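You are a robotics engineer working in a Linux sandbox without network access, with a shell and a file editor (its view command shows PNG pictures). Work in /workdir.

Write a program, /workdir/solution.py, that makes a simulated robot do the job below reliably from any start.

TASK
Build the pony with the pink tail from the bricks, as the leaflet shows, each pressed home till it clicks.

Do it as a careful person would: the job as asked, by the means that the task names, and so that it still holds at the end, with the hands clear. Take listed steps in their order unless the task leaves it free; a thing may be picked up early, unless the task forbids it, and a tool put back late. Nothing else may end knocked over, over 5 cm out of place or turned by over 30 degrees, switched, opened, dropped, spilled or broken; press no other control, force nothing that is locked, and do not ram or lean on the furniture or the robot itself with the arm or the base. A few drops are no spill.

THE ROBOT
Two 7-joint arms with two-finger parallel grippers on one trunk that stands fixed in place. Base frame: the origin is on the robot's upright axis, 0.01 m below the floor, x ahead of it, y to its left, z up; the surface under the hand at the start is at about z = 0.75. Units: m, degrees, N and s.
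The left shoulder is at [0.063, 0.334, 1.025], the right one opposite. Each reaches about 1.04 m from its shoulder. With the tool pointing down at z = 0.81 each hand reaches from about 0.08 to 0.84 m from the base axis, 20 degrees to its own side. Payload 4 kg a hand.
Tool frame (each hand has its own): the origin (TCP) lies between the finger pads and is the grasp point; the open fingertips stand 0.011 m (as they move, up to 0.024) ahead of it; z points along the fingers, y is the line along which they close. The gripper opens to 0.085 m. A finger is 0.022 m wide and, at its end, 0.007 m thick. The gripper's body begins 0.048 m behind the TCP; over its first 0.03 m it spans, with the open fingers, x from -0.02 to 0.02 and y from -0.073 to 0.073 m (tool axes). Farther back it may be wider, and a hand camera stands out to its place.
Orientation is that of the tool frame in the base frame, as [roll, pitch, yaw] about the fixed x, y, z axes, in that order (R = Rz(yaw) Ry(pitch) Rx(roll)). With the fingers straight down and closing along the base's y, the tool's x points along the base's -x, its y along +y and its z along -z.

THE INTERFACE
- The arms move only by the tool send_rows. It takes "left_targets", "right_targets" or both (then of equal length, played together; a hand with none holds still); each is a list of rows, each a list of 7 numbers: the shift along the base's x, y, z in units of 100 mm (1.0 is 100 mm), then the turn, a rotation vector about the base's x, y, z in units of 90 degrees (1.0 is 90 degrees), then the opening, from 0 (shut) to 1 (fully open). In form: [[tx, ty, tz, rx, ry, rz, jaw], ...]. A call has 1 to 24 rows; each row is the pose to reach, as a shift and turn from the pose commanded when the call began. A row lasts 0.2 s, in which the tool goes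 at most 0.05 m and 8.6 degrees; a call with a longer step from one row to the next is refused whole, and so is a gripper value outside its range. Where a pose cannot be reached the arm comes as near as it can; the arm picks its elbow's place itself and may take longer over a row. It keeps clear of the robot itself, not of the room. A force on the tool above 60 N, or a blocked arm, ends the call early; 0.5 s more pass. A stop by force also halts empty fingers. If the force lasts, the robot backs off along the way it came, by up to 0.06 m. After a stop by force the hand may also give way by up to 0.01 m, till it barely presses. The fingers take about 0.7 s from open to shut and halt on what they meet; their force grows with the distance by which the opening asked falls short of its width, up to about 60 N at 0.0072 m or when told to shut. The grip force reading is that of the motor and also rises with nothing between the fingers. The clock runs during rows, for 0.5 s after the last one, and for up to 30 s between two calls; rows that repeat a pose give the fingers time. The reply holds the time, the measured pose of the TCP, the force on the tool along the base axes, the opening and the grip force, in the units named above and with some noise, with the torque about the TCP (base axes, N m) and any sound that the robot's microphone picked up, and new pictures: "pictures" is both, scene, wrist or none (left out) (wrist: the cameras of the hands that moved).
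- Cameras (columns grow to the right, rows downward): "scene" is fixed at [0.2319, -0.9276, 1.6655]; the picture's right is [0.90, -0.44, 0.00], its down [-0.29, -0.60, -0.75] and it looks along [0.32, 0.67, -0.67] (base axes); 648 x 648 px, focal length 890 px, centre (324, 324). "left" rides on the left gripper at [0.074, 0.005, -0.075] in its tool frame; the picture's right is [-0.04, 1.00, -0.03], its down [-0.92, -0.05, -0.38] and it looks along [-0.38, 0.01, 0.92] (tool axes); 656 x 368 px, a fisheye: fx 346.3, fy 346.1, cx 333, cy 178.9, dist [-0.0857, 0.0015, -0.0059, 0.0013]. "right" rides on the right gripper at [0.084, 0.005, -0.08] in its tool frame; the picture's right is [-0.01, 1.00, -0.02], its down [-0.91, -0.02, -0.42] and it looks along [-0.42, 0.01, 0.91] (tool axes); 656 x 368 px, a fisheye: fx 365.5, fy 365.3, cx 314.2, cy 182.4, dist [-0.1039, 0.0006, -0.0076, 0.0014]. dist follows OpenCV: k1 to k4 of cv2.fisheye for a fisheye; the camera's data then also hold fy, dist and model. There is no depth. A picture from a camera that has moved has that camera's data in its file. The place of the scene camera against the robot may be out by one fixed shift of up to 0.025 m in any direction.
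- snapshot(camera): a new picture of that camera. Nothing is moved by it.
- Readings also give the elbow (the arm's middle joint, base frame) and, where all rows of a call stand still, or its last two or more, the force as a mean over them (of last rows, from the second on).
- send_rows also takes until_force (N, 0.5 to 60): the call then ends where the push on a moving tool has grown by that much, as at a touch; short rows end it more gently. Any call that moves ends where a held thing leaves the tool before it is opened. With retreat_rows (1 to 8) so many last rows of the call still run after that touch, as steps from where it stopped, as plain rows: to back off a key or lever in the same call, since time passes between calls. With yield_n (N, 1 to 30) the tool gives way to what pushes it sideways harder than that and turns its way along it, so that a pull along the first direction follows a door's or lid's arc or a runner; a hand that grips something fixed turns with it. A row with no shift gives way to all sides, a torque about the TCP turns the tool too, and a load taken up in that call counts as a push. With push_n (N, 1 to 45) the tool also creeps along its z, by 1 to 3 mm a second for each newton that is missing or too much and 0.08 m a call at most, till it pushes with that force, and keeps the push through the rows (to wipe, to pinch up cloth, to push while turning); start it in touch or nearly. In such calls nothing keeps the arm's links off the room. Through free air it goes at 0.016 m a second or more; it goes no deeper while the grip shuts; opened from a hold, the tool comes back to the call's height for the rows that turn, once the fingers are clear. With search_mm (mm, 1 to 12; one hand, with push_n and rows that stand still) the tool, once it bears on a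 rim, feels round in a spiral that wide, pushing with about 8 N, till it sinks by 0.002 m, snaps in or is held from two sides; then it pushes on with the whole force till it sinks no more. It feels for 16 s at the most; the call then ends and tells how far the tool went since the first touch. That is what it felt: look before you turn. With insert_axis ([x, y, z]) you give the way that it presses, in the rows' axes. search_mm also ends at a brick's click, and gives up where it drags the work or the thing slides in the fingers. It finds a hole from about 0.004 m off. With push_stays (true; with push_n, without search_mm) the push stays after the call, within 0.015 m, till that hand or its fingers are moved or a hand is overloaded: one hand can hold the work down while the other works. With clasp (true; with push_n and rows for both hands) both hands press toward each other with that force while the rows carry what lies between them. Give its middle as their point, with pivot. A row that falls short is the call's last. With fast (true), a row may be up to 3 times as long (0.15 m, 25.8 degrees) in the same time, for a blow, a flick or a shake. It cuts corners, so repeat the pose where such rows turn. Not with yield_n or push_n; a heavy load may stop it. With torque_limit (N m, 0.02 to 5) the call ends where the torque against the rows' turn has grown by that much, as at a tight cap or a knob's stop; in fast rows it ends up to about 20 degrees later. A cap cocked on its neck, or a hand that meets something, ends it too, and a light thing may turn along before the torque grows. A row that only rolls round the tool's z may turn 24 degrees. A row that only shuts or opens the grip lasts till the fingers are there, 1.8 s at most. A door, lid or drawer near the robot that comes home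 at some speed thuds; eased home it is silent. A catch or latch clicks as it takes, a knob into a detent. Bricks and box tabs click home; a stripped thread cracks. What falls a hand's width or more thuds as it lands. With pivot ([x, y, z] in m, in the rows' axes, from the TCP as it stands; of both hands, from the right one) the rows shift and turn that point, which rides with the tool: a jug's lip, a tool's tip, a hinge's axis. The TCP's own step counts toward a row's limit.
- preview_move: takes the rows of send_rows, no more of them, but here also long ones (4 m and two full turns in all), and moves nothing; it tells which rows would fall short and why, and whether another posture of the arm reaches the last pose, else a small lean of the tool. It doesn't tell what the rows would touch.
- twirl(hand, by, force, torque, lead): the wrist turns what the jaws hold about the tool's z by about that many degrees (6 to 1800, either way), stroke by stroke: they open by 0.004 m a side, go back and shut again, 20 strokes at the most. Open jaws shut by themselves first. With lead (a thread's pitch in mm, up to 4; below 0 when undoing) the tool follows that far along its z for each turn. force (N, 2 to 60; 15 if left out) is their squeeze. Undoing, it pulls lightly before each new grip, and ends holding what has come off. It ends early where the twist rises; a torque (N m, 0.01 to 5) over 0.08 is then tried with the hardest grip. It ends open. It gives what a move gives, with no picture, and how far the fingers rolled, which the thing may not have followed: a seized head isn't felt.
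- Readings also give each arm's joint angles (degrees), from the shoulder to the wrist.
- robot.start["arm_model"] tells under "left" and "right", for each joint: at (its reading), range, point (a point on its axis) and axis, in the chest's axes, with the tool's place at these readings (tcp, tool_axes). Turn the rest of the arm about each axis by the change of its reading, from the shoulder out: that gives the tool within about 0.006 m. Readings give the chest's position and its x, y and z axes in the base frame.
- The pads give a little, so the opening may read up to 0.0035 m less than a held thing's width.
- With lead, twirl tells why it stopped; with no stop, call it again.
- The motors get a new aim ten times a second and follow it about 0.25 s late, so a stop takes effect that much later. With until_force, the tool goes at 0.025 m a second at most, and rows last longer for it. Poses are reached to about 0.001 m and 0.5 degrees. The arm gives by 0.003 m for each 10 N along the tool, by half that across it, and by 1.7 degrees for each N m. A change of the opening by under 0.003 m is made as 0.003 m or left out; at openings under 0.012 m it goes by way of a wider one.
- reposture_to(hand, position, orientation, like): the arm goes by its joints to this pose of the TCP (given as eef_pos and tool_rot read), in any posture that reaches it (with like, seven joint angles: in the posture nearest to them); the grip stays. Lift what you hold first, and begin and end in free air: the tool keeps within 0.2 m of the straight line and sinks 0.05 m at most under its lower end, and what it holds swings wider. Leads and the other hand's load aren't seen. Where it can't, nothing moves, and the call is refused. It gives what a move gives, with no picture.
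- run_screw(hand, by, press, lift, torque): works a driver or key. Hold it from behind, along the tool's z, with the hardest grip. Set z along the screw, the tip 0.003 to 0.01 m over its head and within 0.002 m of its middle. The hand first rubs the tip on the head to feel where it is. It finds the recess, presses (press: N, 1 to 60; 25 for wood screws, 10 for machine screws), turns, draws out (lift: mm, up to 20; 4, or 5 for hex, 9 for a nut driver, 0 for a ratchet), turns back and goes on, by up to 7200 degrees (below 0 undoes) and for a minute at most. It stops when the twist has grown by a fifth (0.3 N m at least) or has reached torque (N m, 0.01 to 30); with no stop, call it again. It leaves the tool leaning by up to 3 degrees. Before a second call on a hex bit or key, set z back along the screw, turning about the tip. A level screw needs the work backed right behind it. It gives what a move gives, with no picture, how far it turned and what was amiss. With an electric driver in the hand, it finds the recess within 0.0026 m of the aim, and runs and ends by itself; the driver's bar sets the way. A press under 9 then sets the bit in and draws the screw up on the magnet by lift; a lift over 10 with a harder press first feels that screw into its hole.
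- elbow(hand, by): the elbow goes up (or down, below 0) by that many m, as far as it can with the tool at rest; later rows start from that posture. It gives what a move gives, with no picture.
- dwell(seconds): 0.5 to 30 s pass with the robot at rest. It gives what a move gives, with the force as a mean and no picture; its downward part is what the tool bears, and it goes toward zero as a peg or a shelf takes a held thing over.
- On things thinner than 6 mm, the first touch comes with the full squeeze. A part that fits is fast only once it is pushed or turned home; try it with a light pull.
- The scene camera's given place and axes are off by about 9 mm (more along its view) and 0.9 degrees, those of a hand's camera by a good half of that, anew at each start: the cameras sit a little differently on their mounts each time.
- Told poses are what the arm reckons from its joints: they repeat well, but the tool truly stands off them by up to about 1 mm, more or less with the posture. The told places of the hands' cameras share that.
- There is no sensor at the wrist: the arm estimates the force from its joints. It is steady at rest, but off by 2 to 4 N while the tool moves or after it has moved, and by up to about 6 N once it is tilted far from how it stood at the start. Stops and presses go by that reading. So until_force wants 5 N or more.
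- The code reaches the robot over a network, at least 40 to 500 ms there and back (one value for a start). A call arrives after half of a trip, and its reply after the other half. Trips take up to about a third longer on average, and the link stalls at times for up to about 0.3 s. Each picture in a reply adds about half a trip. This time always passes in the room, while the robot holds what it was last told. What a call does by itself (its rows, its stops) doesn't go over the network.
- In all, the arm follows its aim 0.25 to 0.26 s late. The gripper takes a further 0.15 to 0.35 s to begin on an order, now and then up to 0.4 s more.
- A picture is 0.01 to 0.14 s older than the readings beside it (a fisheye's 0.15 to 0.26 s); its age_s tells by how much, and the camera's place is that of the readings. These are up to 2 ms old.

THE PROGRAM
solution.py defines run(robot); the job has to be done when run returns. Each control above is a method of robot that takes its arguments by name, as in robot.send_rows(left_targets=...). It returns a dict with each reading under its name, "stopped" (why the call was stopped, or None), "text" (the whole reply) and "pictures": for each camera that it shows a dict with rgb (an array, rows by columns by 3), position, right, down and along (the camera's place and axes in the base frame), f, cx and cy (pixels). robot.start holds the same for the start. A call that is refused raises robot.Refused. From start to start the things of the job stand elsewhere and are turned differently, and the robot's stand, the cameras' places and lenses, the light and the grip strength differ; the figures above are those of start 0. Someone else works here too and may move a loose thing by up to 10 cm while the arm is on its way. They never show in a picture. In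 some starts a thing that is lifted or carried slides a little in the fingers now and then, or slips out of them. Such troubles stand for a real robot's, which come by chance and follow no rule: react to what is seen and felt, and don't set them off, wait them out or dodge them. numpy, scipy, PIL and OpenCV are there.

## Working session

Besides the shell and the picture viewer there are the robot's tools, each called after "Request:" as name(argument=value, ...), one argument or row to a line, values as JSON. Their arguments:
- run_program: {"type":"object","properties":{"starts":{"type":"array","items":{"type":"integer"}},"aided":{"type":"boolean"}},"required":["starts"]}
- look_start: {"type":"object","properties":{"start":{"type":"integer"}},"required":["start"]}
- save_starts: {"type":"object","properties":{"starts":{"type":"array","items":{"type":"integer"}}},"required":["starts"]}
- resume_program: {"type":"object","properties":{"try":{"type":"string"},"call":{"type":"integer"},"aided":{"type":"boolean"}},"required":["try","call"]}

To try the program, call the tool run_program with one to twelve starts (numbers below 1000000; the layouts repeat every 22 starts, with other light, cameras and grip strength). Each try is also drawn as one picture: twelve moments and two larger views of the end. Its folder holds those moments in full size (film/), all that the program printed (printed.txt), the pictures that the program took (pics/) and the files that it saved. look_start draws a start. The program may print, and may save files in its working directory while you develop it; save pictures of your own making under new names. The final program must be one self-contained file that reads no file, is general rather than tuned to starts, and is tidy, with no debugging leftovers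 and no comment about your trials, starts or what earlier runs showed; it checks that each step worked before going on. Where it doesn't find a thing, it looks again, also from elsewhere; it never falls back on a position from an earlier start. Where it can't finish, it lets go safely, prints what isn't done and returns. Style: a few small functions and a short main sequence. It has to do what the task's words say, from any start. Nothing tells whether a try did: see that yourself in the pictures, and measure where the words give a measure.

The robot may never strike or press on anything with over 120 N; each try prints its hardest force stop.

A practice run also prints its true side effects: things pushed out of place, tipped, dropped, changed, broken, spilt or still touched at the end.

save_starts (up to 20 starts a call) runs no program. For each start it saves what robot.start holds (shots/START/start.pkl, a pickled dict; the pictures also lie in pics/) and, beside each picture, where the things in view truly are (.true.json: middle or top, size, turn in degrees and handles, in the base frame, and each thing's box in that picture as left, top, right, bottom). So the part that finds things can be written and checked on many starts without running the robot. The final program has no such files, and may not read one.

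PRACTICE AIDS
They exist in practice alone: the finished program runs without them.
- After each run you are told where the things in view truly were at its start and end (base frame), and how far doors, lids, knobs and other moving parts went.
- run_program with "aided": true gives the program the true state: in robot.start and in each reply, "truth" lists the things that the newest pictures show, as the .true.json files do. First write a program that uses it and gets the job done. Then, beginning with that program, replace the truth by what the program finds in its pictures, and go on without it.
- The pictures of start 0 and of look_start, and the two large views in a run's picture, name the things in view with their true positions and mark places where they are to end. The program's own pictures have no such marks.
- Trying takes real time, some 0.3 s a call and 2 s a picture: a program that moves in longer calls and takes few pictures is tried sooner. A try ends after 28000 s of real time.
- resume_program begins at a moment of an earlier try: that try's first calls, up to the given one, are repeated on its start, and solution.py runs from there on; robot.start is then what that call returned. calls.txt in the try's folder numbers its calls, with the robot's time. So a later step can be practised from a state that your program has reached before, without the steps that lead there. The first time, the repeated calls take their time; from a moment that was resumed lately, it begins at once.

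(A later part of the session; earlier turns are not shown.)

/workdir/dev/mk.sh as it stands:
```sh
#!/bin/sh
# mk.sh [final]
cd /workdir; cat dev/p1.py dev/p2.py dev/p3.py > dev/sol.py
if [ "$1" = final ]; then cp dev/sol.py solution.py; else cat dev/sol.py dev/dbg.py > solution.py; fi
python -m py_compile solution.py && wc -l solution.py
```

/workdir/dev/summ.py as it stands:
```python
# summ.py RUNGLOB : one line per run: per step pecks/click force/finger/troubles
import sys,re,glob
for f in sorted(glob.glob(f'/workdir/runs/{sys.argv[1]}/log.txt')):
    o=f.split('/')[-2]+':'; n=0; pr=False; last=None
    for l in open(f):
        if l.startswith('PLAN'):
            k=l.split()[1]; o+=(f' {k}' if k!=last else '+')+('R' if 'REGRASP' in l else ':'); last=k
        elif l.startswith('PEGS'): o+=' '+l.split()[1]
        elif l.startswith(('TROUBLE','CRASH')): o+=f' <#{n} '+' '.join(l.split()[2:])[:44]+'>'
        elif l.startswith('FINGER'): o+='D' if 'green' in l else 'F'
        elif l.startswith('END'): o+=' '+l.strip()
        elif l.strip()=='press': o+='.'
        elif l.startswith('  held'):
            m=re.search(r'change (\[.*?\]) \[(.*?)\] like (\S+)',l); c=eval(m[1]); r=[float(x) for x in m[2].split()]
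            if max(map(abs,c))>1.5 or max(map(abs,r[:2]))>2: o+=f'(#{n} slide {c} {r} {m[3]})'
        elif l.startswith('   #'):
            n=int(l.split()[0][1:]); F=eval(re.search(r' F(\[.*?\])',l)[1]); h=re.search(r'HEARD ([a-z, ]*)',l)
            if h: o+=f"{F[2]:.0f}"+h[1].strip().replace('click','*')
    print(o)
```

Request:
resume_program(
  try="031_start129",
  call=603,
)

```text
start 129: the program ran to its end; ended at 1475 s after 146 calls; force stops 0; side effects: none; picture: runs/035_start129/film.png
truly, at the start (base frame, m): green base plate middle [0.755, -0.011, 0.753], turned -81.0 degrees; purple two-by-two brick middle [0.768, 0.175, 0.76], turned 108.0 degrees; purple two-by-two brick middle [0.627, 0.277, 0.76], turned 64.0 degrees; pink round brick middle [0.541, 0.265, 0.76], turned 58.0 degrees; white two-by-two brick middle [0.667, -0.228, 0.76], turned -84.0 degrees; white two-by-two brick middle [0.817, -0.147, 0.76], turned -125.0 degrees; pink round brick middle [0.787, -0.225, 0.76], turned 106.0 degrees; white two-by-six brick middle [0.585, 0.097, 0.76], turned 117.0 degrees; pink two-by-two sloped brick middle [0.687, 0.174, 0.76], turned -56.0 degrees; white two-by-two sloped brick middle [0.727, -0.232, 0.76], turned -90.0 degrees; teal two-by-two building plate middle [0.695, 0.275, 0.753], turned 94.0 degrees; white two-by-two brick middle [0.594, -0.3, 0.76], turned 110.0 degrees; yellow two-by-two building tile middle [0.687, 0.355, 0.751], turned -91.0 degrees; white two-by-two brick middle [0.828, 0.34, 0.76], turned 93.0 degrees; white two-by-three brick middle [0.594, -0.201, 0.76], turned 2.0 degrees; pink two-by-two sloped brick middle [0.597, -0.059, 0.76], turned -84.0 degrees
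truly, at the end (base frame, m): green base plate middle [0.71, -0.017, 0.753], turned -90.0 degrees; purple two-by-two brick middle [0.71, -0.001, 0.766], turned 0.0 degrees; purple two-by-two brick middle [0.711, -0.065, 0.766], turned 1.0 degrees; pink round brick middle [0.71, 0.031, 0.786], turned 1.0 degrees; white two-by-two brick middle [0.711, -0.065, 0.786], turned -89.0 degrees; white two-by-two brick middle [0.711, -0.065, 0.843], turned -179.0 degrees; pink round brick middle [0.71, 0.031, 0.766], turned 90.0 degrees; white two-by-six brick middle [0.711, -0.033, 0.805], turned 91.0 degrees; pink two-by-two sloped brick middle [0.711, -0.065, 0.882], turned 91.0 degrees; white two-by-two sloped brick middle [0.71, -0.001, 0.824], turned 91.0 degrees; teal two-by-two building plate middle [0.711, -0.033, 0.818], turned 91.0 degrees; white two-by-two brick middle [0.711, -0.065, 0.824], turned 91.0 degrees; yellow two-by-two building tile middle [0.711, -0.033, 0.822], turned -179.0 degrees; white two-by-two brick middle [0.71, -0.001, 0.786], turned 1.0 degrees; white two-by-three brick middle [0.711, -0.073, 0.862], turned -89.0 degrees; pink two-by-two sloped brick middle [0.71, 0.031, 0.805], turned 91.0 degrees
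```

```bash
cd /workdir && python dev/summ.py '035_*'; grep -E "sway|FINGER|HEARD|held|PLAN" runs/035_start129/log.txt | cut -c1-150; sh dev/mk.sh
```

```text
035_start129:F.5*, * 15:.2* 16:.14* 17:D+:.4* 18:.2* 19:.5* END 206 s 32 pics
FINGER pink slope right touch az8 tilt26 reach0.624 cost0.5 at[742.0, -60.0, 869.0] up1.00
   #45 t1254.5 send r {} p[741.1, -67.0, 916.3] F[-1.4, -1.0, 4.6] w0.0 j[14, 49, -22, 64, 33, 48, -36] ez1.30 HEARD click, click 
PLAN 15 yellow 1x1 round brick | right  az45 tilt26 reach0.497 cost0.4 at[599.0, 2.0, 748.0] up1.00 -> right  az23 tilt26 reach0.621 cost1.1 at[751.0,
  held [-8.3, 0.8, 32.8] change [0.4, 0.8, 0.3] [-0.  -0.1 -0. ] like 0.74
  sway [1.3, -0.3, 0.0]
  held [-8.5, 1.2, 32.6] change [-0.2, 0.5, -0.2] [-0. -0. -0.] like 0.64
  sway [1.3, -0.2, 0.0]
   #60 t1282.6 send r {} p[745.6, -69.2, 921.7] F[0.1, -1.4, 2.0] w0.0156 j[5, 51, -34, 64, 36, 47, -19] ez1.29 HEARD click 
PLAN 16 yellow 1x1 round brick | right  az15 tilt26 reach0.625 cost0.5 at[545.0, 223.0, 748.0] up1.00 -> right  az8 tilt26 reach0.611 cost1.5 at[735.0
  held [-8.6, 1.2, 32.3] change [0.1, 1.2, -0.3] [-0.   0.1 -0. ] like 0.62
  sway [1.1, -0.6, 0.0]
  held [-8.3, 1.2, 32.2] change [0.3, 0.0, -0.1] [-0.  0. -0.] like 0.48
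  sway [1.0, -0.5, -0.0]
   #78 t1315.8 send r {} p[731.1, -68.4, 922.8] F[-3.9, -1.5, 13.9] w0.0156 j[13, 48, -24, 66, 36, 48, -38] ez1.31 HEARD click 
PLAN 17 red 1x1 round brick | right  az-0 tilt58 reach0.369 cost3.3 at[617.0, -110.0, 748.0] up1.00 -> right  az83 tilt58 reach0.693 cost9.9 at[785.0,
FINGER green plate left touch az8 tilt58 reach0.593 cost4.8 at[713.0, -80.0, 748.0] up1.00
PLAN 17 red 1x1 round brick | right  az15 tilt34 reach0.419 cost0.7 at[617.0, -110.0, 748.0] up1.00 -> right  az91 tilt34 reach0.695 cost9.4 at[754.0,
  held [-11.8, 1.2, 31.0] change [-0.1, 1.2, -0.6] [-0.   0.1 -0. ] like 0.29
  held [-11.8, 1.1, 31.0] change [0.0, -0.2, -0.0] [0. 0. 0.] like 0.21
   #106 t1397.8 send r {} p[753.1, -98.4, 786.9] F[-1.1, 1.3, 4.0] w0.0156 j[-9, 84, -70, 36, 38, 71, 73] ez1.07 HEARD click 
PLAN 18 blue 1x1 round brick | left  az-30 tilt26 reach0.455 cost0.4 at[635.0, 204.0, 748.0] up1.00 -> left  az1 tilt26 reach0.595 cost2.1 at[673.0, -
  held [-8.3, 0.3, 33.1] change [0.5, 0.3, 0.5] [-0. -0.  0.] like 0.65
  held [-8.4, 0.5, 32.9] change [-0.2, 0.2, -0.1] [-0. -0.  0.] like 0.55
   #124 t1434.5 send l {} p[665.2, -27.7, 787.4] F[1.4, 0.8, 2.3] w0.0156 j[49, 57, 23, 74, -5, 31, -37] ez1.25 HEARD click 
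PLAN 19 red 1x1 round brick | left  az-16 tilt18 reach0.437 cost0.3 at[587.0, 233.0, 748.0] up1.00 -> left  az-45 tilt18 reach0.581 cost1.1 at[672.0, 
  held [-5.5, 0.3, 32.9] change [0.2, 0.3, 0.1] [-0. -0. -0.] like 0.61
  held [-5.7, 0.1, 33.0] change [-0.3, -0.2, 0.1] [ 0.  -0.1  0. ] like 0.62
   #140 t1463.4 send l {} p[666.9, 56.3, 787.6] F[0.0, 1.0, 4.9] w0.0156 j[15, 53, -12, 76, 4, 35, 22] ez1.28 HEARD click 
1542 solution.py
```

Request:
run_program(
  starts=[132,133,134,135,136,137,138,139,140,141,142,151],
)

```text
start 132: the program ran to its end; ended at 1107 s after 563 calls; force stops 0; side effects: none; picture: runs/036_start132/film.png
truly, at the start (base frame, m): green base plate middle [0.673, -0.129, 0.755], turned -108.0 degrees; purple two-by-two brick middle [0.603, 0.186, 0.762], turned 122.0 degrees; purple two-by-two brick middle [0.729, 0.243, 0.762], turned 70.0 degrees; pink round brick middle [0.536, -0.188, 0.762], turned 96.0 degrees; white two-by-two brick middle [0.687, -0.253, 0.762], turned -85.0 degrees; white two-by-two brick middle [0.523, 0.147, 0.762], turned -86.0 degrees; pink round brick middle [0.71, 0.042, 0.762], turned 78.0 degrees; white two-by-six brick middle [0.661, 0.125, 0.762], turned 79.0 degrees; pink two-by-two sloped brick middle [0.607, -0.391, 0.762], turned -87.0 degrees; white two-by-two sloped brick middle [0.531, -0.288, 0.762], turned -75.0 degrees; teal two-by-two building plate middle [0.714, 0.099, 0.755], turned 55.0 degrees; white two-by-two brick middle [0.513, -0.387, 0.762], turned 64.0 degrees; yellow two-by-two building tile middle [0.658, 0.029, 0.753], turned -78.0 degrees; white two-by-two brick middle [0.835, 0.226, 0.762], turned 91.0 degrees; white two-by-three brick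 middle [0.534, 0.088, 0.762], turned 175.0 degrees; pink two-by-two sloped brick middle [0.669, 0.227, 0.762], turned -98.0 degrees
truly, at the end (base frame, m): green base plate middle [0.672, -0.132, 0.755], turned -108.0 degrees; purple two-by-two brick middle [0.677, -0.117, 0.768], turned 162.0 degrees; purple two-by-two brick middle [0.658, -0.178, 0.768], turned 72.0 degrees; pink round brick middle [0.687, -0.087, 0.768], turned 162.0 degrees; white two-by-two brick middle [0.658, -0.178, 0.826], turned -108.0 degrees; white two-by-two brick middle [0.658, -0.178, 0.787], turned -108.0 degrees; pink round brick middle [0.687, -0.087, 0.787], turned 72.0 degrees; white two-by-six brick middle [0.668, -0.148, 0.806], turned 72.0 degrees; pink two-by-two sloped brick middle [0.687, -0.087, 0.806], turned 72.0 degrees; white two-by-two sloped brick middle [0.677, -0.117, 0.826], turned 72.0 degrees; teal two-by-two building plate middle [0.668, -0.148, 0.819], turned 72.0 degrees; white two-by-two brick middle [0.677, -0.117, 0.787], turned 162.0 degrees; yellow two-by-two building tile middle [0.668, -0.148, 0.823], turned 72.0 degrees; white two-by-two brick middle [0.658, -0.178, 0.845], turned 72.0 degrees; white two-by-three brick middle [0.656, -0.186, 0.864], turned 72.0 degrees; pink two-by-two sloped brick middle [0.658, -0.178, 0.883], turned 72.0 degrees
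The pony is built, with every piece pressed home.

start 133: the program ran to its end; ended at 956 s after 480 calls; force stops 0; side effects: none; picture: runs/036_start133/film.png
truly, at the start (base frame, m): green base plate middle [0.684, 0.017, 0.736], turned -95.0 degrees; purple two-by-two brick middle [0.505, 0.315, 0.743], turned 96.0 degrees; purple two-by-two brick middle [0.859, -0.251, 0.743], turned 115.0 degrees; pink round brick middle [0.538, -0.156, 0.743], turned 99.0 degrees; white two-by-two brick middle [0.656, -0.129, 0.743], turned -39.0 degrees; white two-by-two brick middle [0.811, -0.084, 0.743], turned -89.0 degrees; pink round brick middle [0.562, -0.083, 0.743], turned 127.0 degrees; white two-by-six brick middle [0.629, 0.175, 0.743], turned 80.0 degrees; pink two-by-two sloped brick middle [0.543, 0.189, 0.743], turned -81.0 degrees; white two-by-two sloped brick middle [0.768, 0.226, 0.743], turned -82.0 degrees; teal two-by-two building plate middle [0.649, 0.284, 0.736], turned 109.0 degrees; white two-by-two brick middle [0.697, 0.163, 0.743], turned 81.0 degrees; yellow two-by-two building tile middle [0.753, 0.14, 0.734], turned -85.0 degrees; white two-by-two brick middle [0.586, -0.199, 0.743], turned 58.0 degrees; white two-by-three brick middle [0.789, -0.293, 0.743], turned -84.0 degrees; pink two-by-two sloped brick middle [0.82, -0.148, 0.743], turned -107.0 degrees
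truly, at the end (base frame, m): green base plate middle [0.681, 0.018, 0.736], turned -95.0 degrees; purple two-by-two brick middle [0.677, -0.03, 0.749], turned 85.0 degrees; purple two-by-two brick middle [0.682, 0.034, 0.749], turned 175.0 degrees; pink round brick middle [0.685, 0.066, 0.768], turned 175.0 degrees; white two-by-two brick middle [0.682, 0.034, 0.768], turned -5.0 degrees; white two-by-two brick middle [0.676, -0.03, 0.807], turned -5.0 degrees; pink round brick middle [0.685, 0.066, 0.749], turned 175.0 degrees; white two-by-six brick middle [0.679, 0.002, 0.787], turned 85.0 degrees; pink two-by-two sloped brick middle [0.685, 0.066, 0.788], turned 85.0 degrees; white two-by-two sloped brick middle [0.682, 0.034, 0.807], turned 85.0 degrees; teal two-by-two building plate middle [0.679, 0.002, 0.8], turned 85.0 degrees; white two-by-two brick middle [0.676, -0.03, 0.826], turned 85.0 degrees; yellow two-by-two building tile middle [0.679, 0.002, 0.805], turned -95.0 degrees; white two-by-two brick middle [0.677, -0.03, 0.768], turned 85.0 degrees; white two-by-three brick middle [0.676, -0.038, 0.845], turned -95.0 degrees; pink two-by-two sloped brick middle [0.676, -0.03, 0.864], turned 85.0 degrees
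The pony is built, with every piece pressed home.

start 134: the program ran to its end; ended at 2140 s after 779 calls; force stops 0; side effects: none; picture: runs/036_start134/film.png
truly, at the start (base frame, m): green base plate middle [0.663, -0.081, 0.751], turned -89.0 degrees; purple two-by-two brick middle [0.595, -0.367, 0.757], turned 86.0 degrees; purple two-by-two brick middle [0.684, 0.196, 0.757], turned 94.0 degrees; pink round brick middle [0.749, -0.342, 0.757], turned 82.0 degrees; white two-by-two brick middle [0.529, 0.124, 0.757], turned -79.0 degrees; white two-by-two brick middle [0.542, -0.129, 0.757], turned -101.0 degrees; pink round brick middle [0.665, -0.26, 0.757], turned 84.0 degrees; white two-by-six brick middle [0.575, 0.012, 0.757], turned 65.0 degrees; pink two-by-two sloped brick middle [0.632, 0.131, 0.757], turned -91.0 degrees; white two-by-two sloped brick middle [0.7, -0.219, 0.757], turned -77.0 degrees; teal two-by-two building plate middle [0.784, 0.162, 0.751], turned 101.0 degrees; white two-by-two brick middle [0.712, 0.081, 0.757], turned 38.0 degrees; yellow two-by-two building tile middle [0.688, 0.259, 0.749], turned -78.0 degrees; white two-by-two brick middle [0.622, -0.417, 0.757], turned 88.0 degrees; white two-by-three brick middle [0.577, -0.288, 0.757], turned -101.0 degrees; pink two-by-two sloped brick middle [0.764, 0.112, 0.757], turned -86.0 degrees
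truly, at the end (base frame, m): green base plate middle [0.588, -0.086, 0.751], turned -117.0 degrees; purple two-by-two brick middle [0.566, -0.128, 0.764], turned 153.0 degrees; purple two-by-two brick middle [0.595, -0.071, 0.764], turned -27.0 degrees; pink round brick middle [0.61, -0.043, 0.783], turned -28.0 degrees; white two-by-two brick middle [0.595, -0.071, 0.783], turned -28.0 degrees; white two-by-two brick middle [0.566, -0.128, 0.783], turned -118.0 degrees; pink round brick middle [0.61, -0.043, 0.764], turned 62.0 degrees; white two-by-six brick middle [0.546, -0.028, 0.757], turned 63.0 degrees; pink two-by-two sloped brick middle [0.61, -0.043, 0.802], turned 63.0 degrees; white two-by-two sloped brick middle [0.7, -0.219, 0.757], turned -77.0 degrees; teal two-by-two building plate middle [0.784, 0.162, 0.751], turned 101.0 degrees; white two-by-two brick middle [0.712, 0.081, 0.757], turned 38.0 degrees; yellow two-by-two building tile middle [0.688, 0.259, 0.749], turned -78.0 degrees; white two-by-two brick middle [0.622, -0.417, 0.757], turned 88.0 degrees; white two-by-three brick middle [0.577, -0.288, 0.757], turned -101.0 degrees; pink two-by-two sloped brick middle [0.764, 0.112, 0.757], turned -86.0 degrees
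Trying again: the pink round brick slipped out of the fingers.
Trying again: the white 2x6 brick slipped out of the fingers.
Trying again: no finger gets at the green plate.
Trying again: no hand gets at the white 2x6 brick.
Trying again: no hand gets at the white 2x6 brick.
Trying again: no hand gets at the white 2x6 brick.
Trying again: no hand gets at the white 2x6 brick.
Trying again: no hand gets at the white 2x6 brick.
Trying again: no hand gets at the white 2x6 brick.
Trying again: no hand gets at the white 2x6 brick.
Trying again: no hand gets at the white 2x6 brick.
Trying again: no hand gets at the white 2x6 brick.
Trying again: no hand gets at the white 2x6 brick.
Trying again: no hand gets at the white 2x6 brick.
Trying again: no hand gets at the white 2x6 brick.
Trying again: no hand gets at the white 2x6 brick.
The pony isn't finished: the white 2x6 brick wasn't found. Still to go on: white 2x2 brick, white 2x2 brick, pink slope, white 2x6 brick, white slope, teal plate, yellow tile, white 2x3 brick, red 1x1 round brick, red 1x1 round brick, yellow 1x1 round brick, yellow 1x1 round brick, blue 1x1 round brick.

start 135: the program ran to its end; ended at 946 s after 452 calls; force stops 0; side effects: none; picture: runs/036_start135/film.png
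truly, at the start (base frame, m): green base plate middle [0.686, -0.086, 0.736], turned -86.0 degrees; purple two-by-two brick middle [0.529, -0.095, 0.743], turned 71.0 degrees; purple two-by-two brick middle [0.755, 0.229, 0.743], turned 88.0 degrees; pink round brick middle [0.54, -0.014, 0.743], turned 89.0 degrees; white two-by-two brick middle [0.522, -0.4, 0.743], turned -43.0 degrees; white two-by-two brick middle [0.681, -0.231, 0.743], turned -98.0 degrees; pink round brick middle [0.737, -0.291, 0.743], turned 123.0 degrees; white two-by-six brick middle [0.672, 0.092, 0.743], turned 71.0 degrees; pink two-by-two sloped brick middle [0.535, -0.268, 0.743], turned -40.0 degrees; white two-by-two sloped brick middle [0.8, -0.032, 0.743], turned -91.0 degrees; teal two-by-two building plate middle [0.763, 0.148, 0.736], turned 133.0 degrees; white two-by-two brick middle [0.84, 0.147, 0.743], turned 101.0 degrees; yellow two-by-two building tile middle [0.709, 0.183, 0.734], turned -129.0 degrees; white two-by-two brick middle [0.583, -0.171, 0.743], turned 75.0 degrees; white two-by-three brick middle [0.755, -0.205, 0.743], turned -175.0 degrees; pink two-by-two sloped brick middle [0.771, -0.38, 0.743], turned -123.0 degrees
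truly, at the end (base frame, m): green base plate middle [0.687, -0.086, 0.736], turned -85.0 degrees; purple two-by-two brick middle [0.685, -0.07, 0.749], turned 5.0 degrees; purple two-by-two brick middle [0.691, -0.134, 0.749], turned 95.0 degrees; pink round brick middle [0.683, -0.038, 0.749], turned 4.0 degrees; white two-by-two brick middle [0.691, -0.134, 0.807], turned 95.0 degrees; white two-by-two brick middle [0.691, -0.134, 0.768], turned -85.0 degrees; pink round brick middle [0.683, -0.038, 0.768], turned -176.0 degrees; white two-by-six brick middle [0.688, -0.102, 0.788], turned 95.0 degrees; pink two-by-two sloped brick middle [0.683, -0.038, 0.787], turned 94.0 degrees; white two-by-two sloped brick middle [0.686, -0.07, 0.807], turned 95.0 degrees; teal two-by-two building plate middle [0.688, -0.102, 0.8], turned -175.0 degrees; white two-by-two brick middle [0.691, -0.134, 0.826], turned 95.0 degrees; yellow two-by-two building tile middle [0.688, -0.102, 0.805], turned 95.0 degrees; white two-by-two brick middle [0.686, -0.07, 0.768], turned -175.0 degrees; white two-by-three brick middle [0.692, -0.142, 0.845], turned 95.0 degrees; pink two-by-two sloped brick middle [0.691, -0.134, 0.864], turned 95.0 degrees
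Trying again: the white slope slipped out of the fingers.
The pony is built, with every piece pressed home.

start 136: the program ran to its end; ended at 1167 s after 504 calls; force stops 0; side effects: none; picture: runs/036_start136/film.png
truly, at the start (base frame, m): green base plate middle [0.719, 0.037, 0.743], turned -85.0 degrees; purple two-by-two brick middle [0.549, 0.284, 0.75], turned 97.0 degrees; purple two-by-two brick middle [0.845, -0.238, 0.75], turned 71.0 degrees; pink round brick middle [0.786, 0.25, 0.75], turned 92.0 degrees; white two-by-two brick middle [0.742, -0.285, 0.75], turned -87.0 degrees; white two-by-two brick middle [0.677, -0.104, 0.75], turned -71.0 degrees; pink round brick middle [0.559, -0.23, 0.75], turned 76.0 degrees; white two-by-six brick middle [0.556, 0.062, 0.75], turned 72.0 degrees; pink two-by-two sloped brick middle [0.714, -0.191, 0.75], turned -82.0 degrees; white two-by-two sloped brick middle [0.633, 0.251, 0.75], turned -62.0 degrees; teal two-by-two building plate middle [0.631, 0.098, 0.743], turned 109.0 degrees; white two-by-two brick middle [0.784, 0.334, 0.75], turned 124.0 degrees; yellow two-by-two building tile middle [0.674, 0.289, 0.741], turned -86.0 degrees; white two-by-two brick middle [0.629, -0.32, 0.75], turned 104.0 degrees; white two-by-three brick middle [0.827, 0.123, 0.75], turned -79.0 degrees; pink two-by-two sloped brick middle [0.615, -0.06, 0.75], turned -60.0 degrees
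truly, at the end (base frame, m): green base plate middle [0.712, 0.039, 0.743], turned -84.0 degrees; purple two-by-two brick middle [0.711, 0.055, 0.756], turned 6.0 degrees; purple two-by-two brick middle [0.717, -0.008, 0.756], turned 96.0 degrees; pink round brick middle [0.707, 0.087, 0.775], turned 5.0 degrees; white two-by-two brick middle [0.717, -0.008, 0.775], turned -84.0 degrees; white two-by-two brick middle [0.717, -0.008, 0.814], turned -85.0 degrees; pink round brick middle [0.707, 0.087, 0.756], turned 95.0 degrees; white two-by-six brick middle [0.714, 0.023, 0.795], turned 96.0 degrees; pink two-by-two sloped brick middle [0.717, -0.008, 0.872], turned 96.0 degrees; white two-by-two sloped brick middle [0.71, 0.055, 0.814], turned 96.0 degrees; teal two-by-two building plate middle [0.714, 0.023, 0.807], turned 6.0 degrees; white two-by-two brick middle [0.711, 0.055, 0.775], turned 5.0 degrees; yellow two-by-two building tile middle [0.714, 0.023, 0.812], turned -174.0 degrees; white two-by-two brick middle [0.717, -0.008, 0.833], turned -175.0 degrees; white two-by-three brick middle [0.717, -0.016, 0.852], turned -84.0 degrees; pink two-by-two sloped brick middle [0.707, 0.087, 0.795], turned 95.0 degrees
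Trying again: the yellow 1x1 round brick slipped out of the fingers.
Trying again: the right hand didn't get to its goal.
Trying again: the right hand didn't get to its goal.
The pony is built, with every piece pressed home.

start 137: the program ran to its end; ended at 1075 s after 563 calls; force stops 0; side effects: none; picture: runs/036_start137/film.png
truly, at the start (base frame, m): green base plate middle [0.682, -0.032, 0.741], turned -97.0 degrees; purple two-by-two brick middle [0.689, -0.324, 0.747], turned 87.0 degrees; purple two-by-two brick middle [0.602, -0.254, 0.747], turned 89.0 degrees; pink round brick middle [0.749, -0.246, 0.747], turned 70.0 degrees; white two-by-two brick middle [0.552, -0.183, 0.747], turned -81.0 degrees; white two-by-two brick middle [0.829, 0.259, 0.747], turned -127.0 degrees; pink round brick middle [0.534, 0.139, 0.747], turned 95.0 degrees; white two-by-six brick middle [0.645, 0.148, 0.747], turned 83.0 degrees; pink two-by-two sloped brick middle [0.728, 0.135, 0.747], turned -93.0 degrees; white two-by-two sloped brick middle [0.752, -0.296, 0.747], turned -97.0 degrees; teal two-by-two building plate middle [0.733, 0.221, 0.741], turned 96.0 degrees; white two-by-two brick middle [0.813, 0.158, 0.747], turned 97.0 degrees; yellow two-by-two building tile middle [0.555, 0.19, 0.739], turned -73.0 degrees; white two-by-two brick middle [0.683, -0.248, 0.747], turned 104.0 degrees; white two-by-three brick middle [0.566, -0.104, 0.747], turned 88.0 degrees; pink two-by-two sloped brick middle [0.548, 0.284, 0.747], turned -80.0 degrees
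truly, at the end (base frame, m): green base plate middle [0.679, -0.031, 0.741], turned -97.0 degrees; purple two-by-two brick middle [0.674, -0.079, 0.754], turned 83.0 degrees; purple two-by-two brick middle [0.681, -0.015, 0.754], turned 173.0 degrees; pink round brick middle [0.685, 0.017, 0.773], turned 83.0 degrees; white two-by-two brick middle [0.681, -0.015, 0.773], turned -7.0 degrees; white two-by-two brick middle [0.674, -0.079, 0.83], turned -97.0 degrees; pink round brick middle [0.685, 0.017, 0.754], turned -7.0 degrees; white two-by-six brick middle [0.678, -0.047, 0.792], turned 84.0 degrees; pink two-by-two sloped brick middle [0.674, -0.079, 0.869], turned 83.0 degrees; white two-by-two sloped brick middle [0.681, -0.015, 0.811], turned 83.0 degrees; teal two-by-two building plate middle [0.678, -0.047, 0.805], turned -7.0 degrees; white two-by-two brick middle [0.674, -0.079, 0.773], turned 83.0 degrees; yellow two-by-two building tile middle [0.678, -0.047, 0.809], turned -97.0 degrees; white two-by-two brick middle [0.674, -0.079, 0.811], turned -96.0 degrees; white two-by-three brick middle [0.673, -0.087, 0.85], turned 84.0 degrees; pink two-by-two sloped brick middle [0.685, 0.017, 0.792], turned 83.0 degrees
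Trying again: the white 2x3 brick slipped out of the fingers.
Trying again: the yellow 1x1 round brick slipped out of the fingers.
The pony is built, with every piece pressed home.

start 138: the program ran to its end; ended at 1037 s after 486 calls; force stops 0; side effects: none; picture: runs/036_start138/film.png
truly, at the start (base frame, m): green base plate middle [0.708, -0.112, 0.743], turned -62.0 degrees; purple two-by-two brick middle [0.653, -0.246, 0.749], turned 78.0 degrees; purple two-by-two brick middle [0.677, 0.03, 0.749], turned 77.0 degrees; pink round brick middle [0.613, -0.311, 0.749], turned 76.0 degrees; white two-by-two brick middle [0.738, -0.403, 0.749], turned -85.0 degrees; white two-by-two brick middle [0.895, 0.191, 0.749], turned -90.0 degrees; pink round brick middle [0.605, -0.19, 0.749], turned 105.0 degrees; white two-by-six brick middle [0.577, 0.036, 0.749], turned 115.0 degrees; pink two-by-two sloped brick middle [0.614, -0.378, 0.749], turned -81.0 degrees; white two-by-two sloped brick middle [0.764, 0.056, 0.749], turned -134.0 degrees; teal two-by-two building plate middle [0.666, 0.136, 0.743], turned 71.0 degrees; white two-by-two brick middle [0.697, -0.307, 0.749], turned 116.0 degrees; yellow two-by-two building tile middle [0.777, 0.181, 0.741], turned -122.0 degrees; white two-by-two brick middle [0.724, 0.235, 0.749], turned 88.0 degrees; white two-by-three brick middle [0.548, -0.172, 0.749], turned -111.0 degrees; pink two-by-two sloped brick middle [0.74, -0.273, 0.749], turned -97.0 degrees
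truly, at the end (base frame, m): green base plate middle [0.662, -0.193, 0.743], turned -89.0 degrees; purple two-by-two brick middle [0.663, -0.241, 0.756], turned 91.0 degrees; purple two-by-two brick middle [0.661, -0.177, 0.756], turned 1.0 degrees; pink round brick middle [0.66, -0.145, 0.756], turned 91.0 degrees; white two-by-two brick middle [0.663, -0.241, 0.813], turned -179.0 degrees; white two-by-two brick middle [0.663, -0.241, 0.833], turned -179.0 degrees; pink round brick middle [0.66, -0.145, 0.775], turned 91.0 degrees; white two-by-six brick middle [0.662, -0.209, 0.794], turned 91.0 degrees; pink two-by-two sloped brick middle [0.662, -0.241, 0.871], turned 92.0 degrees; white two-by-two sloped brick middle [0.661, -0.177, 0.814], turned 92.0 degrees; teal two-by-two building plate middle [0.662, -0.209, 0.807], turned -89.0 degrees; white two-by-two brick middle [0.663, -0.241, 0.775], turned 91.0 degrees; yellow two-by-two building tile middle [0.662, -0.209, 0.811], turned -179.0 degrees; white two-by-two brick middle [0.661, -0.177, 0.775], turned 1.0 degrees; white two-by-three brick middle [0.663, -0.249, 0.852], turned -88.0 degrees; pink two-by-two sloped brick middle [0.66, -0.145, 0.794], turned 91.0 degrees
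The pony is built, with every piece pressed home.

start 139: the program ran to its end; ended at 1057 s after 480 calls; force stops 0; side effects: none; picture: runs/036_start139/film.png
truly, at the start (base frame, m): green base plate middle [0.674, -0.045, 0.745], turned -98.0 degrees; purple two-by-two brick middle [0.843, 0.194, 0.751], turned 40.0 degrees; purple two-by-two brick middle [0.538, -0.281, 0.751], turned 120.0 degrees; pink round brick middle [0.591, 0.207, 0.751], turned 82.0 degrees; white two-by-two brick middle [0.691, -0.306, 0.751], turned -58.0 degrees; white two-by-two brick middle [0.769, 0.153, 0.751], turned -62.0 degrees; pink round brick middle [0.711, 0.262, 0.751], turned 100.0 degrees; white two-by-six brick middle [0.656, 0.159, 0.751], turned 94.0 degrees; pink two-by-two sloped brick middle [0.559, 0.132, 0.751], turned -93.0 degrees; white two-by-two sloped brick middle [0.741, -0.253, 0.751], turned -96.0 degrees; teal two-by-two building plate middle [0.712, 0.137, 0.745], turned 75.0 degrees; white two-by-two brick middle [0.744, -0.379, 0.751], turned 70.0 degrees; yellow two-by-two building tile middle [0.717, 0.205, 0.743], turned -91.0 degrees; white two-by-two brick middle [0.599, -0.303, 0.751], turned 98.0 degrees; white two-by-three brick middle [0.586, -0.14, 0.751], turned -84.0 degrees; pink two-by-two sloped brick middle [0.777, -0.12, 0.751], turned -104.0 degrees
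truly, at the end (base frame, m): green base plate middle [0.671, -0.04, 0.745], turned -96.0 degrees; purple two-by-two brick middle [0.666, -0.088, 0.758], turned -6.0 degrees; purple two-by-two brick middle [0.673, -0.024, 0.758], turned 174.0 degrees; pink round brick middle [0.676, 0.007, 0.758], turned 84.0 degrees; white two-by-two brick middle [0.666, -0.088, 0.777], turned -96.0 degrees; white two-by-two brick middle [0.666, -0.088, 0.834], turned -6.0 degrees; pink round brick middle [0.676, 0.008, 0.777], turned 84.0 degrees; white two-by-six brick middle [0.67, -0.056, 0.796], turned 84.0 degrees; pink two-by-two sloped brick middle [0.676, 0.007, 0.796], turned 84.0 degrees; white two-by-two sloped brick middle [0.673, -0.024, 0.815], turned 84.0 degrees; teal two-by-two building plate middle [0.67, -0.056, 0.809], turned 84.0 degrees; white two-by-two brick middle [0.666, -0.088, 0.815], turned 174.0 degrees; yellow two-by-two building tile middle [0.67, -0.056, 0.813], turned 174.0 degrees; white two-by-two brick middle [0.673, -0.024, 0.777], turned 174.0 degrees; white two-by-three brick middle [0.666, -0.096, 0.854], turned -96.0 degrees; pink two-by-two sloped brick middle [0.667, -0.088, 0.873], turned 84.0 degrees
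Trying again: the fingers missed the purple 2x2 brick.
Trying again: the pink slope slipped out of the fingers.
The pony is built, with every piece pressed home.

start 140: the program ran to its end; ended at 968 s after 499 calls; force stops 0; side effects: none; picture: runs/036_start140/film.png
truly, at the start (base frame, m): green base plate middle [0.639, -0.031, 0.748], turned -88.0 degrees; purple two-by-two brick middle [0.735, -0.159, 0.755], turned 82.0 degrees; purple two-by-two brick middle [0.774, 0.211, 0.755], turned 81.0 degrees; pink round brick middle [0.764, -0.221, 0.755], turned 90.0 degrees; white two-by-two brick middle [0.694, 0.107, 0.755], turned -80.0 degrees; white two-by-two brick middle [0.763, 0.316, 0.755], turned -90.0 degrees; pink round brick middle [0.829, -0.185, 0.755], turned 83.0 degrees; white two-by-six brick middle [0.604, 0.206, 0.755], turned 96.0 degrees; pink two-by-two sloped brick middle [0.849, -0.275, 0.755], turned -88.0 degrees; white two-by-two sloped brick middle [0.696, -0.353, 0.755], turned -57.0 degrees; teal two-by-two building plate middle [0.792, 0.135, 0.748], turned 75.0 degrees; white two-by-two brick middle [0.819, 0.043, 0.755], turned 82.0 degrees; yellow two-by-two building tile middle [0.514, 0.189, 0.746], turned -85.0 degrees; white two-by-two brick middle [0.604, -0.231, 0.755], turned 99.0 degrees; white two-by-three brick middle [0.541, -0.22, 0.755], turned -81.0 degrees; pink two-by-two sloped brick middle [0.691, 0.299, 0.755], turned -96.0 degrees
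truly, at the end (base frame, m): green base plate middle [0.636, -0.031, 0.748], turned -88.0 degrees; purple two-by-two brick middle [0.638, -0.079, 0.761], turned 92.0 degrees; purple two-by-two brick middle [0.635, -0.015, 0.761], turned 2.0 degrees; pink round brick middle [0.634, 0.017, 0.78], turned -178.0 degrees; white two-by-two brick middle [0.638, -0.079, 0.819], turned -88.0 degrees; white two-by-two brick middle [0.635, -0.015, 0.78], turned -178.0 degrees; pink round brick middle [0.634, 0.017, 0.761], turned 92.0 degrees; white two-by-six brick middle [0.637, -0.047, 0.799], turned 92.0 degrees; pink two-by-two sloped brick middle [0.638, -0.079, 0.876], turned 92.0 degrees; white two-by-two sloped brick middle [0.635, -0.015, 0.819], turned 92.0 degrees; teal two-by-two building plate middle [0.637, -0.047, 0.812], turned 2.0 degrees; white two-by-two brick middle [0.638, -0.079, 0.838], turned 92.0 degrees; yellow two-by-two building tile middle [0.637, -0.047, 0.817], turned -178.0 degrees; white two-by-two brick middle [0.638, -0.079, 0.78], turned 92.0 degrees; white two-by-three brick middle [0.638, -0.087, 0.857], turned -88.0 degrees; pink two-by-two sloped brick middle [0.634, 0.017, 0.8], turned 92.0 degrees
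Trying again: the fingers missed the teal plate.
The pony is built, with every piece pressed home.

start 141: the program ran to its end; ended at 1365 s after 654 calls; force stops 0; side effects: none; picture: runs/036_start141/film.png
truly, at the start (base frame, m): green base plate middle [0.667, -0.073, 0.75], turned -95.0 degrees; purple two-by-two brick middle [0.795, 0.212, 0.756], turned 133.0 degrees; purple two-by-two brick middle [0.534, 0.254, 0.756], turned 57.0 degrees; pink round brick middle [0.723, -0.29, 0.756], turned 93.0 degrees; white two-by-two brick middle [0.787, 0.117, 0.756], turned -99.0 degrees; white two-by-two brick middle [0.719, -0.239, 0.756], turned -89.0 degrees; pink round brick middle [0.641, -0.247, 0.756], turned 112.0 degrees; white two-by-six brick middle [0.624, 0.153, 0.756], turned 114.0 degrees; pink two-by-two sloped brick middle [0.758, 0.291, 0.756], turned -68.0 degrees; white two-by-two sloped brick middle [0.535, 0.11, 0.756], turned -105.0 degrees; teal two-by-two building plate middle [0.713, 0.212, 0.75], turned 119.0 degrees; white two-by-two brick middle [0.545, -0.264, 0.756], turned 92.0 degrees; yellow two-by-two building tile middle [0.656, 0.257, 0.748], turned -65.0 degrees; white two-by-two brick middle [0.602, 0.05, 0.756], turned 120.0 degrees; white two-by-three brick middle [0.548, -0.333, 0.756], turned -2.0 degrees; pink two-by-two sloped brick middle [0.771, -0.235, 0.756], turned -87.0 degrees
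truly, at the end (base frame, m): green base plate middle [0.664, -0.073, 0.75], turned -94.0 degrees; purple two-by-two brick middle [0.66, -0.121, 0.763], turned 176.0 degrees; purple two-by-two brick middle [0.665, -0.057, 0.763], turned -4.0 degrees; pink round brick middle [0.668, -0.025, 0.763], turned -4.0 degrees; white two-by-two brick middle [0.66, -0.121, 0.782], turned -94.0 degrees; white two-by-two brick middle [0.665, -0.057, 0.782], turned -4.0 degrees; pink round brick middle [0.668, -0.025, 0.782], turned 176.0 degrees; white two-by-six brick middle [0.663, -0.089, 0.801], turned 86.0 degrees; pink two-by-two sloped brick middle [0.668, -0.025, 0.801], turned 85.0 degrees; white two-by-two sloped brick middle [0.665, -0.057, 0.821], turned 86.0 degrees; white two-by-two brick middle [0.66, -0.121, 0.84], turned 86.0 degrees; yellow two-by-two building tile middle [0.663, -0.089, 0.818], turned 176.0 degrees; white two-by-two brick middle [0.66, -0.121, 0.82], turned 176.0 degrees; white two-by-three brick middle [0.66, -0.129, 0.859], turned 86.0 degrees; pink two-by-two sloped brick middle [0.66, -0.121, 0.878], turned 86.0 degrees; blue round brick middle [0.652, -0.128, 0.897], turned 73.0 degrees
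Trying again: the yellow tile doesn't go onto its studs.
Trying again: the yellow 1x1 round brick slipped out of the fingers.
The pony is built, with every piece pressed home.

start 142: the program ran to its end; ended at 1021 s after 506 calls; force stops 0; side effects: none; picture: runs/036_start142/film.png
truly, at the start (base frame, m): green base plate middle [0.687, 0.034, 0.753], turned -55.0 degrees; purple two-by-two brick middle [0.707, -0.248, 0.76], turned 113.0 degrees; purple two-by-two brick middle [0.603, 0.219, 0.76], turned 93.0 degrees; pink round brick middle [0.887, 0.333, 0.76], turned 100.0 degrees; white two-by-two brick middle [0.67, 0.395, 0.76], turned -107.0 degrees; white two-by-two brick middle [0.553, 0.348, 0.76], turned -111.0 degrees; pink round brick middle [0.602, -0.234, 0.76], turned 96.0 degrees; white two-by-six brick middle [0.755, 0.215, 0.76], turned 83.0 degrees; pink two-by-two sloped brick middle [0.77, -0.167, 0.76], turned -75.0 degrees; white two-by-two sloped brick middle [0.667, 0.17, 0.76], turned -39.0 degrees; teal two-by-two building plate middle [0.687, 0.241, 0.753], turned 137.0 degrees; white two-by-two brick middle [0.577, -0.031, 0.76], turned 111.0 degrees; yellow two-by-two building tile middle [0.745, 0.377, 0.751], turned -108.0 degrees; white two-by-two brick middle [0.63, 0.284, 0.76], turned 74.0 degrees; white two-by-three brick middle [0.67, -0.183, 0.76], turned 172.0 degrees; pink two-by-two sloped brick middle [0.588, -0.176, 0.76], turned -114.0 degrees
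truly, at the end (base frame, m): green base plate middle [0.619, -0.004, 0.753], turned -73.0 degrees; purple two-by-two brick middle [0.633, -0.05, 0.766], turned -163.0 degrees; purple two-by-two brick middle [0.615, 0.011, 0.766], turned 17.0 degrees; pink round brick middle [0.606, 0.042, 0.766], turned 17.0 degrees; white two-by-two brick middle [0.615, 0.011, 0.786], turned -163.0 degrees; white two-by-two brick middle [0.633, -0.05, 0.785], turned -163.0 degrees; pink round brick middle [0.606, 0.042, 0.785], turned 107.0 degrees; white two-by-six brick middle [0.624, -0.019, 0.805], turned 107.0 degrees; pink two-by-two sloped brick middle [0.633, -0.05, 0.882], turned 107.0 degrees; white two-by-two sloped brick middle [0.615, 0.011, 0.824], turned 107.0 degrees; teal two-by-two building plate middle [0.624, -0.019, 0.818], turned 107.0 degrees; white two-by-two brick middle [0.633, -0.05, 0.843], turned 107.0 degrees; yellow two-by-two building tile middle [0.624, -0.019, 0.822], turned -163.0 degrees; white two-by-two brick middle [0.633, -0.05, 0.824], turned 17.0 degrees; white two-by-three brick middle [0.635, -0.058, 0.862], turned 107.0 degrees; pink two-by-two sloped brick middle [0.606, 0.042, 0.805], turned 107.0 degrees
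The pony is built, with every piece pressed home.

start 151: the program ran to its end; ended at 1174 s after 608 calls; force stops 0; side effects: none; picture: runs/036_start151/film.png
truly, at the start (base frame, m): green base plate middle [0.755, -0.011, 0.753], turned -81.0 degrees; purple two-by-two brick middle [0.768, 0.175, 0.76], turned 108.0 degrees; purple two-by-two brick middle [0.627, 0.277, 0.76], turned 64.0 degrees; pink round brick middle [0.541, 0.265, 0.76], turned 58.0 degrees; white two-by-two brick middle [0.667, -0.228, 0.76], turned -84.0 degrees; white two-by-two brick middle [0.817, -0.147, 0.76], turned -125.0 degrees; pink round brick middle [0.787, -0.225, 0.76], turned 106.0 degrees; white two-by-six brick middle [0.585, 0.097, 0.76], turned 117.0 degrees; pink two-by-two sloped brick middle [0.687, 0.174, 0.76], turned -56.0 degrees; white two-by-two sloped brick middle [0.727, -0.232, 0.76], turned -90.0 degrees; teal two-by-two building plate middle [0.695, 0.275, 0.753], turned 94.0 degrees; white two-by-two brick middle [0.594, -0.3, 0.76], turned 110.0 degrees; yellow two-by-two building tile middle [0.687, 0.355, 0.751], turned -91.0 degrees; white two-by-two brick middle [0.828, 0.34, 0.76], turned 93.0 degrees; white two-by-three brick middle [0.594, -0.201, 0.76], turned 2.0 degrees; pink two-by-two sloped brick middle [0.597, -0.059, 0.76], turned -84.0 degrees
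truly, at the end (base frame, m): green base plate middle [0.726, -0.009, 0.753], turned -85.0 degrees; purple two-by-two brick middle [0.725, 0.007, 0.766], turned 5.0 degrees; purple two-by-two brick middle [0.73, -0.057, 0.766], turned 5.0 degrees; pink round brick middle [0.722, 0.039, 0.785], turned 5.0 degrees; white two-by-two brick middle [0.73, -0.057, 0.785], turned -85.0 degrees; white two-by-two brick middle [0.73, -0.057, 0.843], turned -175.0 degrees; pink round brick middle [0.722, 0.039, 0.766], turned 95.0 degrees; white two-by-six brick middle [0.728, -0.025, 0.805], turned 95.0 degrees; pink two-by-two sloped brick middle [0.731, -0.057, 0.882], turned 95.0 degrees; white two-by-two sloped brick middle [0.725, 0.007, 0.824], turned 95.0 degrees; teal two-by-two building plate middle [0.728, -0.025, 0.818], turned 5.0 degrees; white two-by-two brick middle [0.73, -0.057, 0.824], turned 95.0 degrees; yellow two-by-two building tile middle [0.728, -0.025, 0.822], turned -175.0 degrees; white two-by-two brick middle [0.725, 0.007, 0.785], turned 5.0 degrees; white two-by-three brick middle [0.731, -0.065, 0.862], turned -85.0 degrees; pink two-by-two sloped brick middle [0.722, 0.039, 0.805], turned 95.0 degrees
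Trying again: the fingers missed the purple 2x2 brick.
The pony is built, with every piece pressed home.
```

```bash
cd /workdir && python dev/summ.py '036_*' | cut -c1-900; grep -E "^(PLAN|NOPLAN|TROUBLE|FIND|FINGER)" runs/036_start134/log.txt | sed -n 8,32p | cut -c1-260
```

```text
036_start132: yrryb 0:.12* 1:.9* 2:.12* 3:.8* 4:.9* 5:.12* 6:.7* 7:.23* 8:..12* 9:.14* 10:.14* 11:.13* 12:.12* 13:..13* 14R+:.13* 15:.10* 16:...8pop, *-2pop1*F.F.11* 17:....5* 18:....7* 19:....4* END 1324 s 117 pics
036_start133: yrryb 0:.9* 1:.7* 2:.9* 3:.7* 4:.9* 5:.14* 6:.9* 7:.19* 8R+:.11* 9:.16* 10:.8* 11:.8* 12:.15* 13:.7* 14R+:.12* 15:.3* 16:.19* 17:..5* 18:..6* 19:.7* END 1246 s 93 pics
036_start134: bryyr 0: <#69 pink round brick slipped out of the fingers>+:.11* 1:.9* 2:.10* 3R+R+:.10* 4:.7* 5:.12* 6:.14* 7:1thud <#257 white 2x6 brick slipped out of the fingers>DD <#289 finger gets at the green plate>D <#340 hand gets at the white 2x6 brick> <#381 hand gets at the white 2x6 brick> <#422 hand gets at the white 2x6 brick> <#463 hand gets at the white 2x6 brick> <#504 hand gets at the white 2x6 brick> <#545 hand gets at the white 2x6 brick> <#586 hand gets at the white 2x6 brick> <#599 hand gets at the white 2x6 brick> <#640 hand gets at the white 2x6 brick> <#681 hand gets at the white 2x6 brick> <#722 hand gets at the white 2x6 brick> <#763 hand gets at the white 2x6 brick> <#776 hand gets at the white 2x6 brick> <#776 white 2x6 brick wasn't found> END 4604 s 270 pics
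036_start135: yrryb 0:.12* 1:.11* 2:.13* 3:.9* 4:.12* 5:.13* 6:.12* 7:.20* 8R <#219 white slope slipped out of the fingers>+:.14* 9:.13* 10:.8* 11:.12* 12:.15* 13:(#339 slide [-0.1, -0.1, 2.5] [-0.0, 0.5, 0.0] 0.67).13* 14:.11* 15:.4* 16:.12* 17:.7* 18:.6* 19:.4* END 1245 s 93 pics
036_start136: yrbry 0:.6* 1:.10* 2:.6* 3:.8* 4:.7* 5:.11* 6:.7* 7:.14* 8:.11* 9:.13* 10:.14* 11:.5* 12:.7* 13:.10* 14R+:.8* 15:-1thud <#365 yellow 1x1 round brick slipped out of the fi>+:.2* 16:.10* 17:.1* 18:.6* 19R <#446 right hand didn't get to its goal> <#447 right hand didn't get to its goal>+R+:.4* END 1333 s 105 pics
036_start137: rbyry 0:.8* 1:.9* 2:.9* 3:.8* 4:.10* 5:.8* 6:.8* 7:.17* 8:.10* 9:.9* 10:.9* 11:.12* 12:.11* 13: <#309 white 2x3 brick slipped out of the fingers>+:..9* 14R+:.14* 15:.3* 16:.4* 17: <#427 yellow 1x1 round brick slipped out of the fi>+:.......6* 18:.5* 19:.6* END 1368 s 127 pics
036_start138: yyrbr 0:.8* 1:.7* 2:.7* 3:.7* 4:.9* 5:.7* 6:.14* 7:.16* 8:.8* 9:.6* 10:.6* 11:..7* 12:.10* 13:.6* 14R+:.8* 15:.4* 16:.5* 17RD+RD+RD+:D+:..6* 18:.7* 19:.4* END 1325 s 100 pics
036_start139: bryyr 0:.7* 1:.9* 2: <#108 fingers missed the purple 2x2 brick>+:.10* 3:.10* 4:.8* 5:.9* 6: <#202 pink slope slipped out of the fingers>+:.7* 7:.17* 8:.13* 9:.9* 10:.8* 11:.9* 12:.9* 13:.10* 14R+:.11* 15:.7* 16:.7* 17:.7* 18:.5* 19:.6* END 1239 s 100 pics
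036_start140: byyrr 0:.13* 1:.13* 2:.16* 3:.10* 4:.12* 5:.11* 6:.11* 7:.25* 8:.13* 9: <#244 fingers missed the teal plate>+:.14* 10:.12* 11:.6* 12:(#322 slide [-4.1, 0.3, -0.3] [0.0, 0.1, -0.1] 0.43).14* 13:..11* 14R+:.11* 15:..4* 16:.6* 17:.4* 18:.....6* 19:.6* END 1178 s 106 pics
036_start141: rbyry 0:.10* 1:.14* 2:.14* 3:.8* 4:.8* 5:.17* 6R+:...12* 7:.30* 8:.16* 9:.14* 10:.13* 11:.12* 12:. <#348 yellow tile doesn't go onto its studs>+:.15* 13:.13* 14R+:.14* 15:.7* 16:.4* 17: <#506 yellow 1x1 round brick slipped out of the fi>+R+:.5* 18:.9* 19R+:.9* END 1438 s 146 pics
036_start142: rybyr 0:.8* 1:.8* 2:.10* 3:.8* 4:.7* 5:.10* 6R+:.9* 7:.14* 8R+:.9* 9:.9* 10:.7* 11:.10* 12:.6* 13:.15* 14R+:.11* 15:.8* 16:.15* 17RD+RD+:D+:.7* 18:(#462 slide [0.5, -1.7, 0.2] [0.0, -0.0, 0.0] -0.10)....8* 19:.4* END 1277 s 102 pics
036_start151: yyrbr 0:.6* 1: <#87 fingers missed the purple 2x2 brick>+:.8* 2:.8* 3:.8* 4:.10* 5:.7* 6R+:.11* 7:.24* 8R+:.15* 9:D+R+:.10* 10:.11* 11:.8* 12:...9* 13:.8* 14R+:.9* 15:...4* 16:.12* 17:.6* 18:..........4* 19:.4* END 1451 s 125 pics
PLAN 3 pink round brick | right pinch az0 tilt18 reach0.562 cost18.7 at[718.0, -274.0, 745.0] up0.00 -> right down az90 tilt18 reach0.695 cost4.1 at[749.0, -343.0, 745.0] up0.00 REGRASP 0 s
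FIND effort 1 4 views 3 s 1 of 1 ['pink round brick [749.0, -342.0, 745.0] [-1. -0.  0.] [0.72, 0.67, 0.42]']
PLAN 3 pink round brick | right tip az90 tilt-30 reach0.703 cost9.5 at[749.0, -342.0, 745.0] up0.00 -> right down az-30 tilt60 reach0.474 cost6.9 at[749.0, -342.0, 747.0] up1.00 REGRASP 0 s
PLAN 3 pink round brick | right  az60 tilt18 reach0.645 cost0.6 at[749.0, -342.0, 747.0] up1.00 -> right  az91 tilt18 reach0.638 cost1.2 at[663.0, -32.0, 771.0] up1.00 final 0 s
PLAN 4 white 2x2 brick | right  az11 tilt18 reach0.574 cost0.3 at[528.0, 123.0, 745.0] up1.00 -> right  az90 tilt18 reach0.629 cost1.3 at[663.0, -64.0, 771.0] up1.00 final 0 s
PLAN 5 white 2x2 brick | right  az-11 tilt18 reach0.443 cost0.3 at[541.0, -130.0, 745.0] up1.00 -> right  az0 tilt18 reach0.546 cost1.2 at[663.0, -128.0, 771.0] up1.00 final 0 s
PLAN 6 pink slope | left  az90 tilt0 reach0.606 cost2.6 at[632.0, 131.0, 745.0] up1.00 -> left  az-90 tilt0 reach0.710 cost6.5 at[662.0, -32.0, 790.0] up1.00 final 0 s
PLAN 7 white 2x6 brick | right  az65 tilt18 reach0.536 cost1.0 at[574.0, 12.0, 745.0] up1.00 -> right  az90 tilt18 reach0.622 cost1.1 at[663.0, -95.0, 790.0] up1.00 final 0 s
TROUBLE the white 2x6 brick slipped out of the fingers
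FIND effort 1 4 views 29 s 1 of 1 ['white 2x6 brick [597.0, -45.0, 745.0] [-0. -0.  1.] [0.74, 0.69, 0.68]']
NOPLAN
FINGER green plate left touch az0 tilt58 reach0.568 cost4.8 at[631.0, -144.0, 745.0] up1.00
NOPLAN
FINGER green plate left touch az-8 tilt58 reach0.506 cost4.8 at[601.0, -129.0, 745.0] up1.00
NOPLAN
TROUBLE no finger gets at the green plate
FIND effort 1 4 views 49 s 0 of 1 []
FIND effort 1 16 views 175 s 1 of 1 ['white 2x6 brick [564.0, -37.0, 745.0] [-0. -0.  1.] [0.79, 0.72, 0.7]']
NOPLAN
FINGER green plate left touch az-16 tilt34 reach0.513 cost2.3 at[580.0, -93.0, 745.0] up1.00
NOPLAN
TROUBLE no hand gets at the white 2x6 brick
FIND effort 1 4 views 43 s 0 of 1 []
FIND effort 1 16 views 128 s 0 of 1 []
FIND effort 2 16 views 582 s 1 of 1 ['white 2x6 brick [546.0, -28.0, 745.0] [ 0. -0.  1.] [0.8, 0.78, 0.77]']
```

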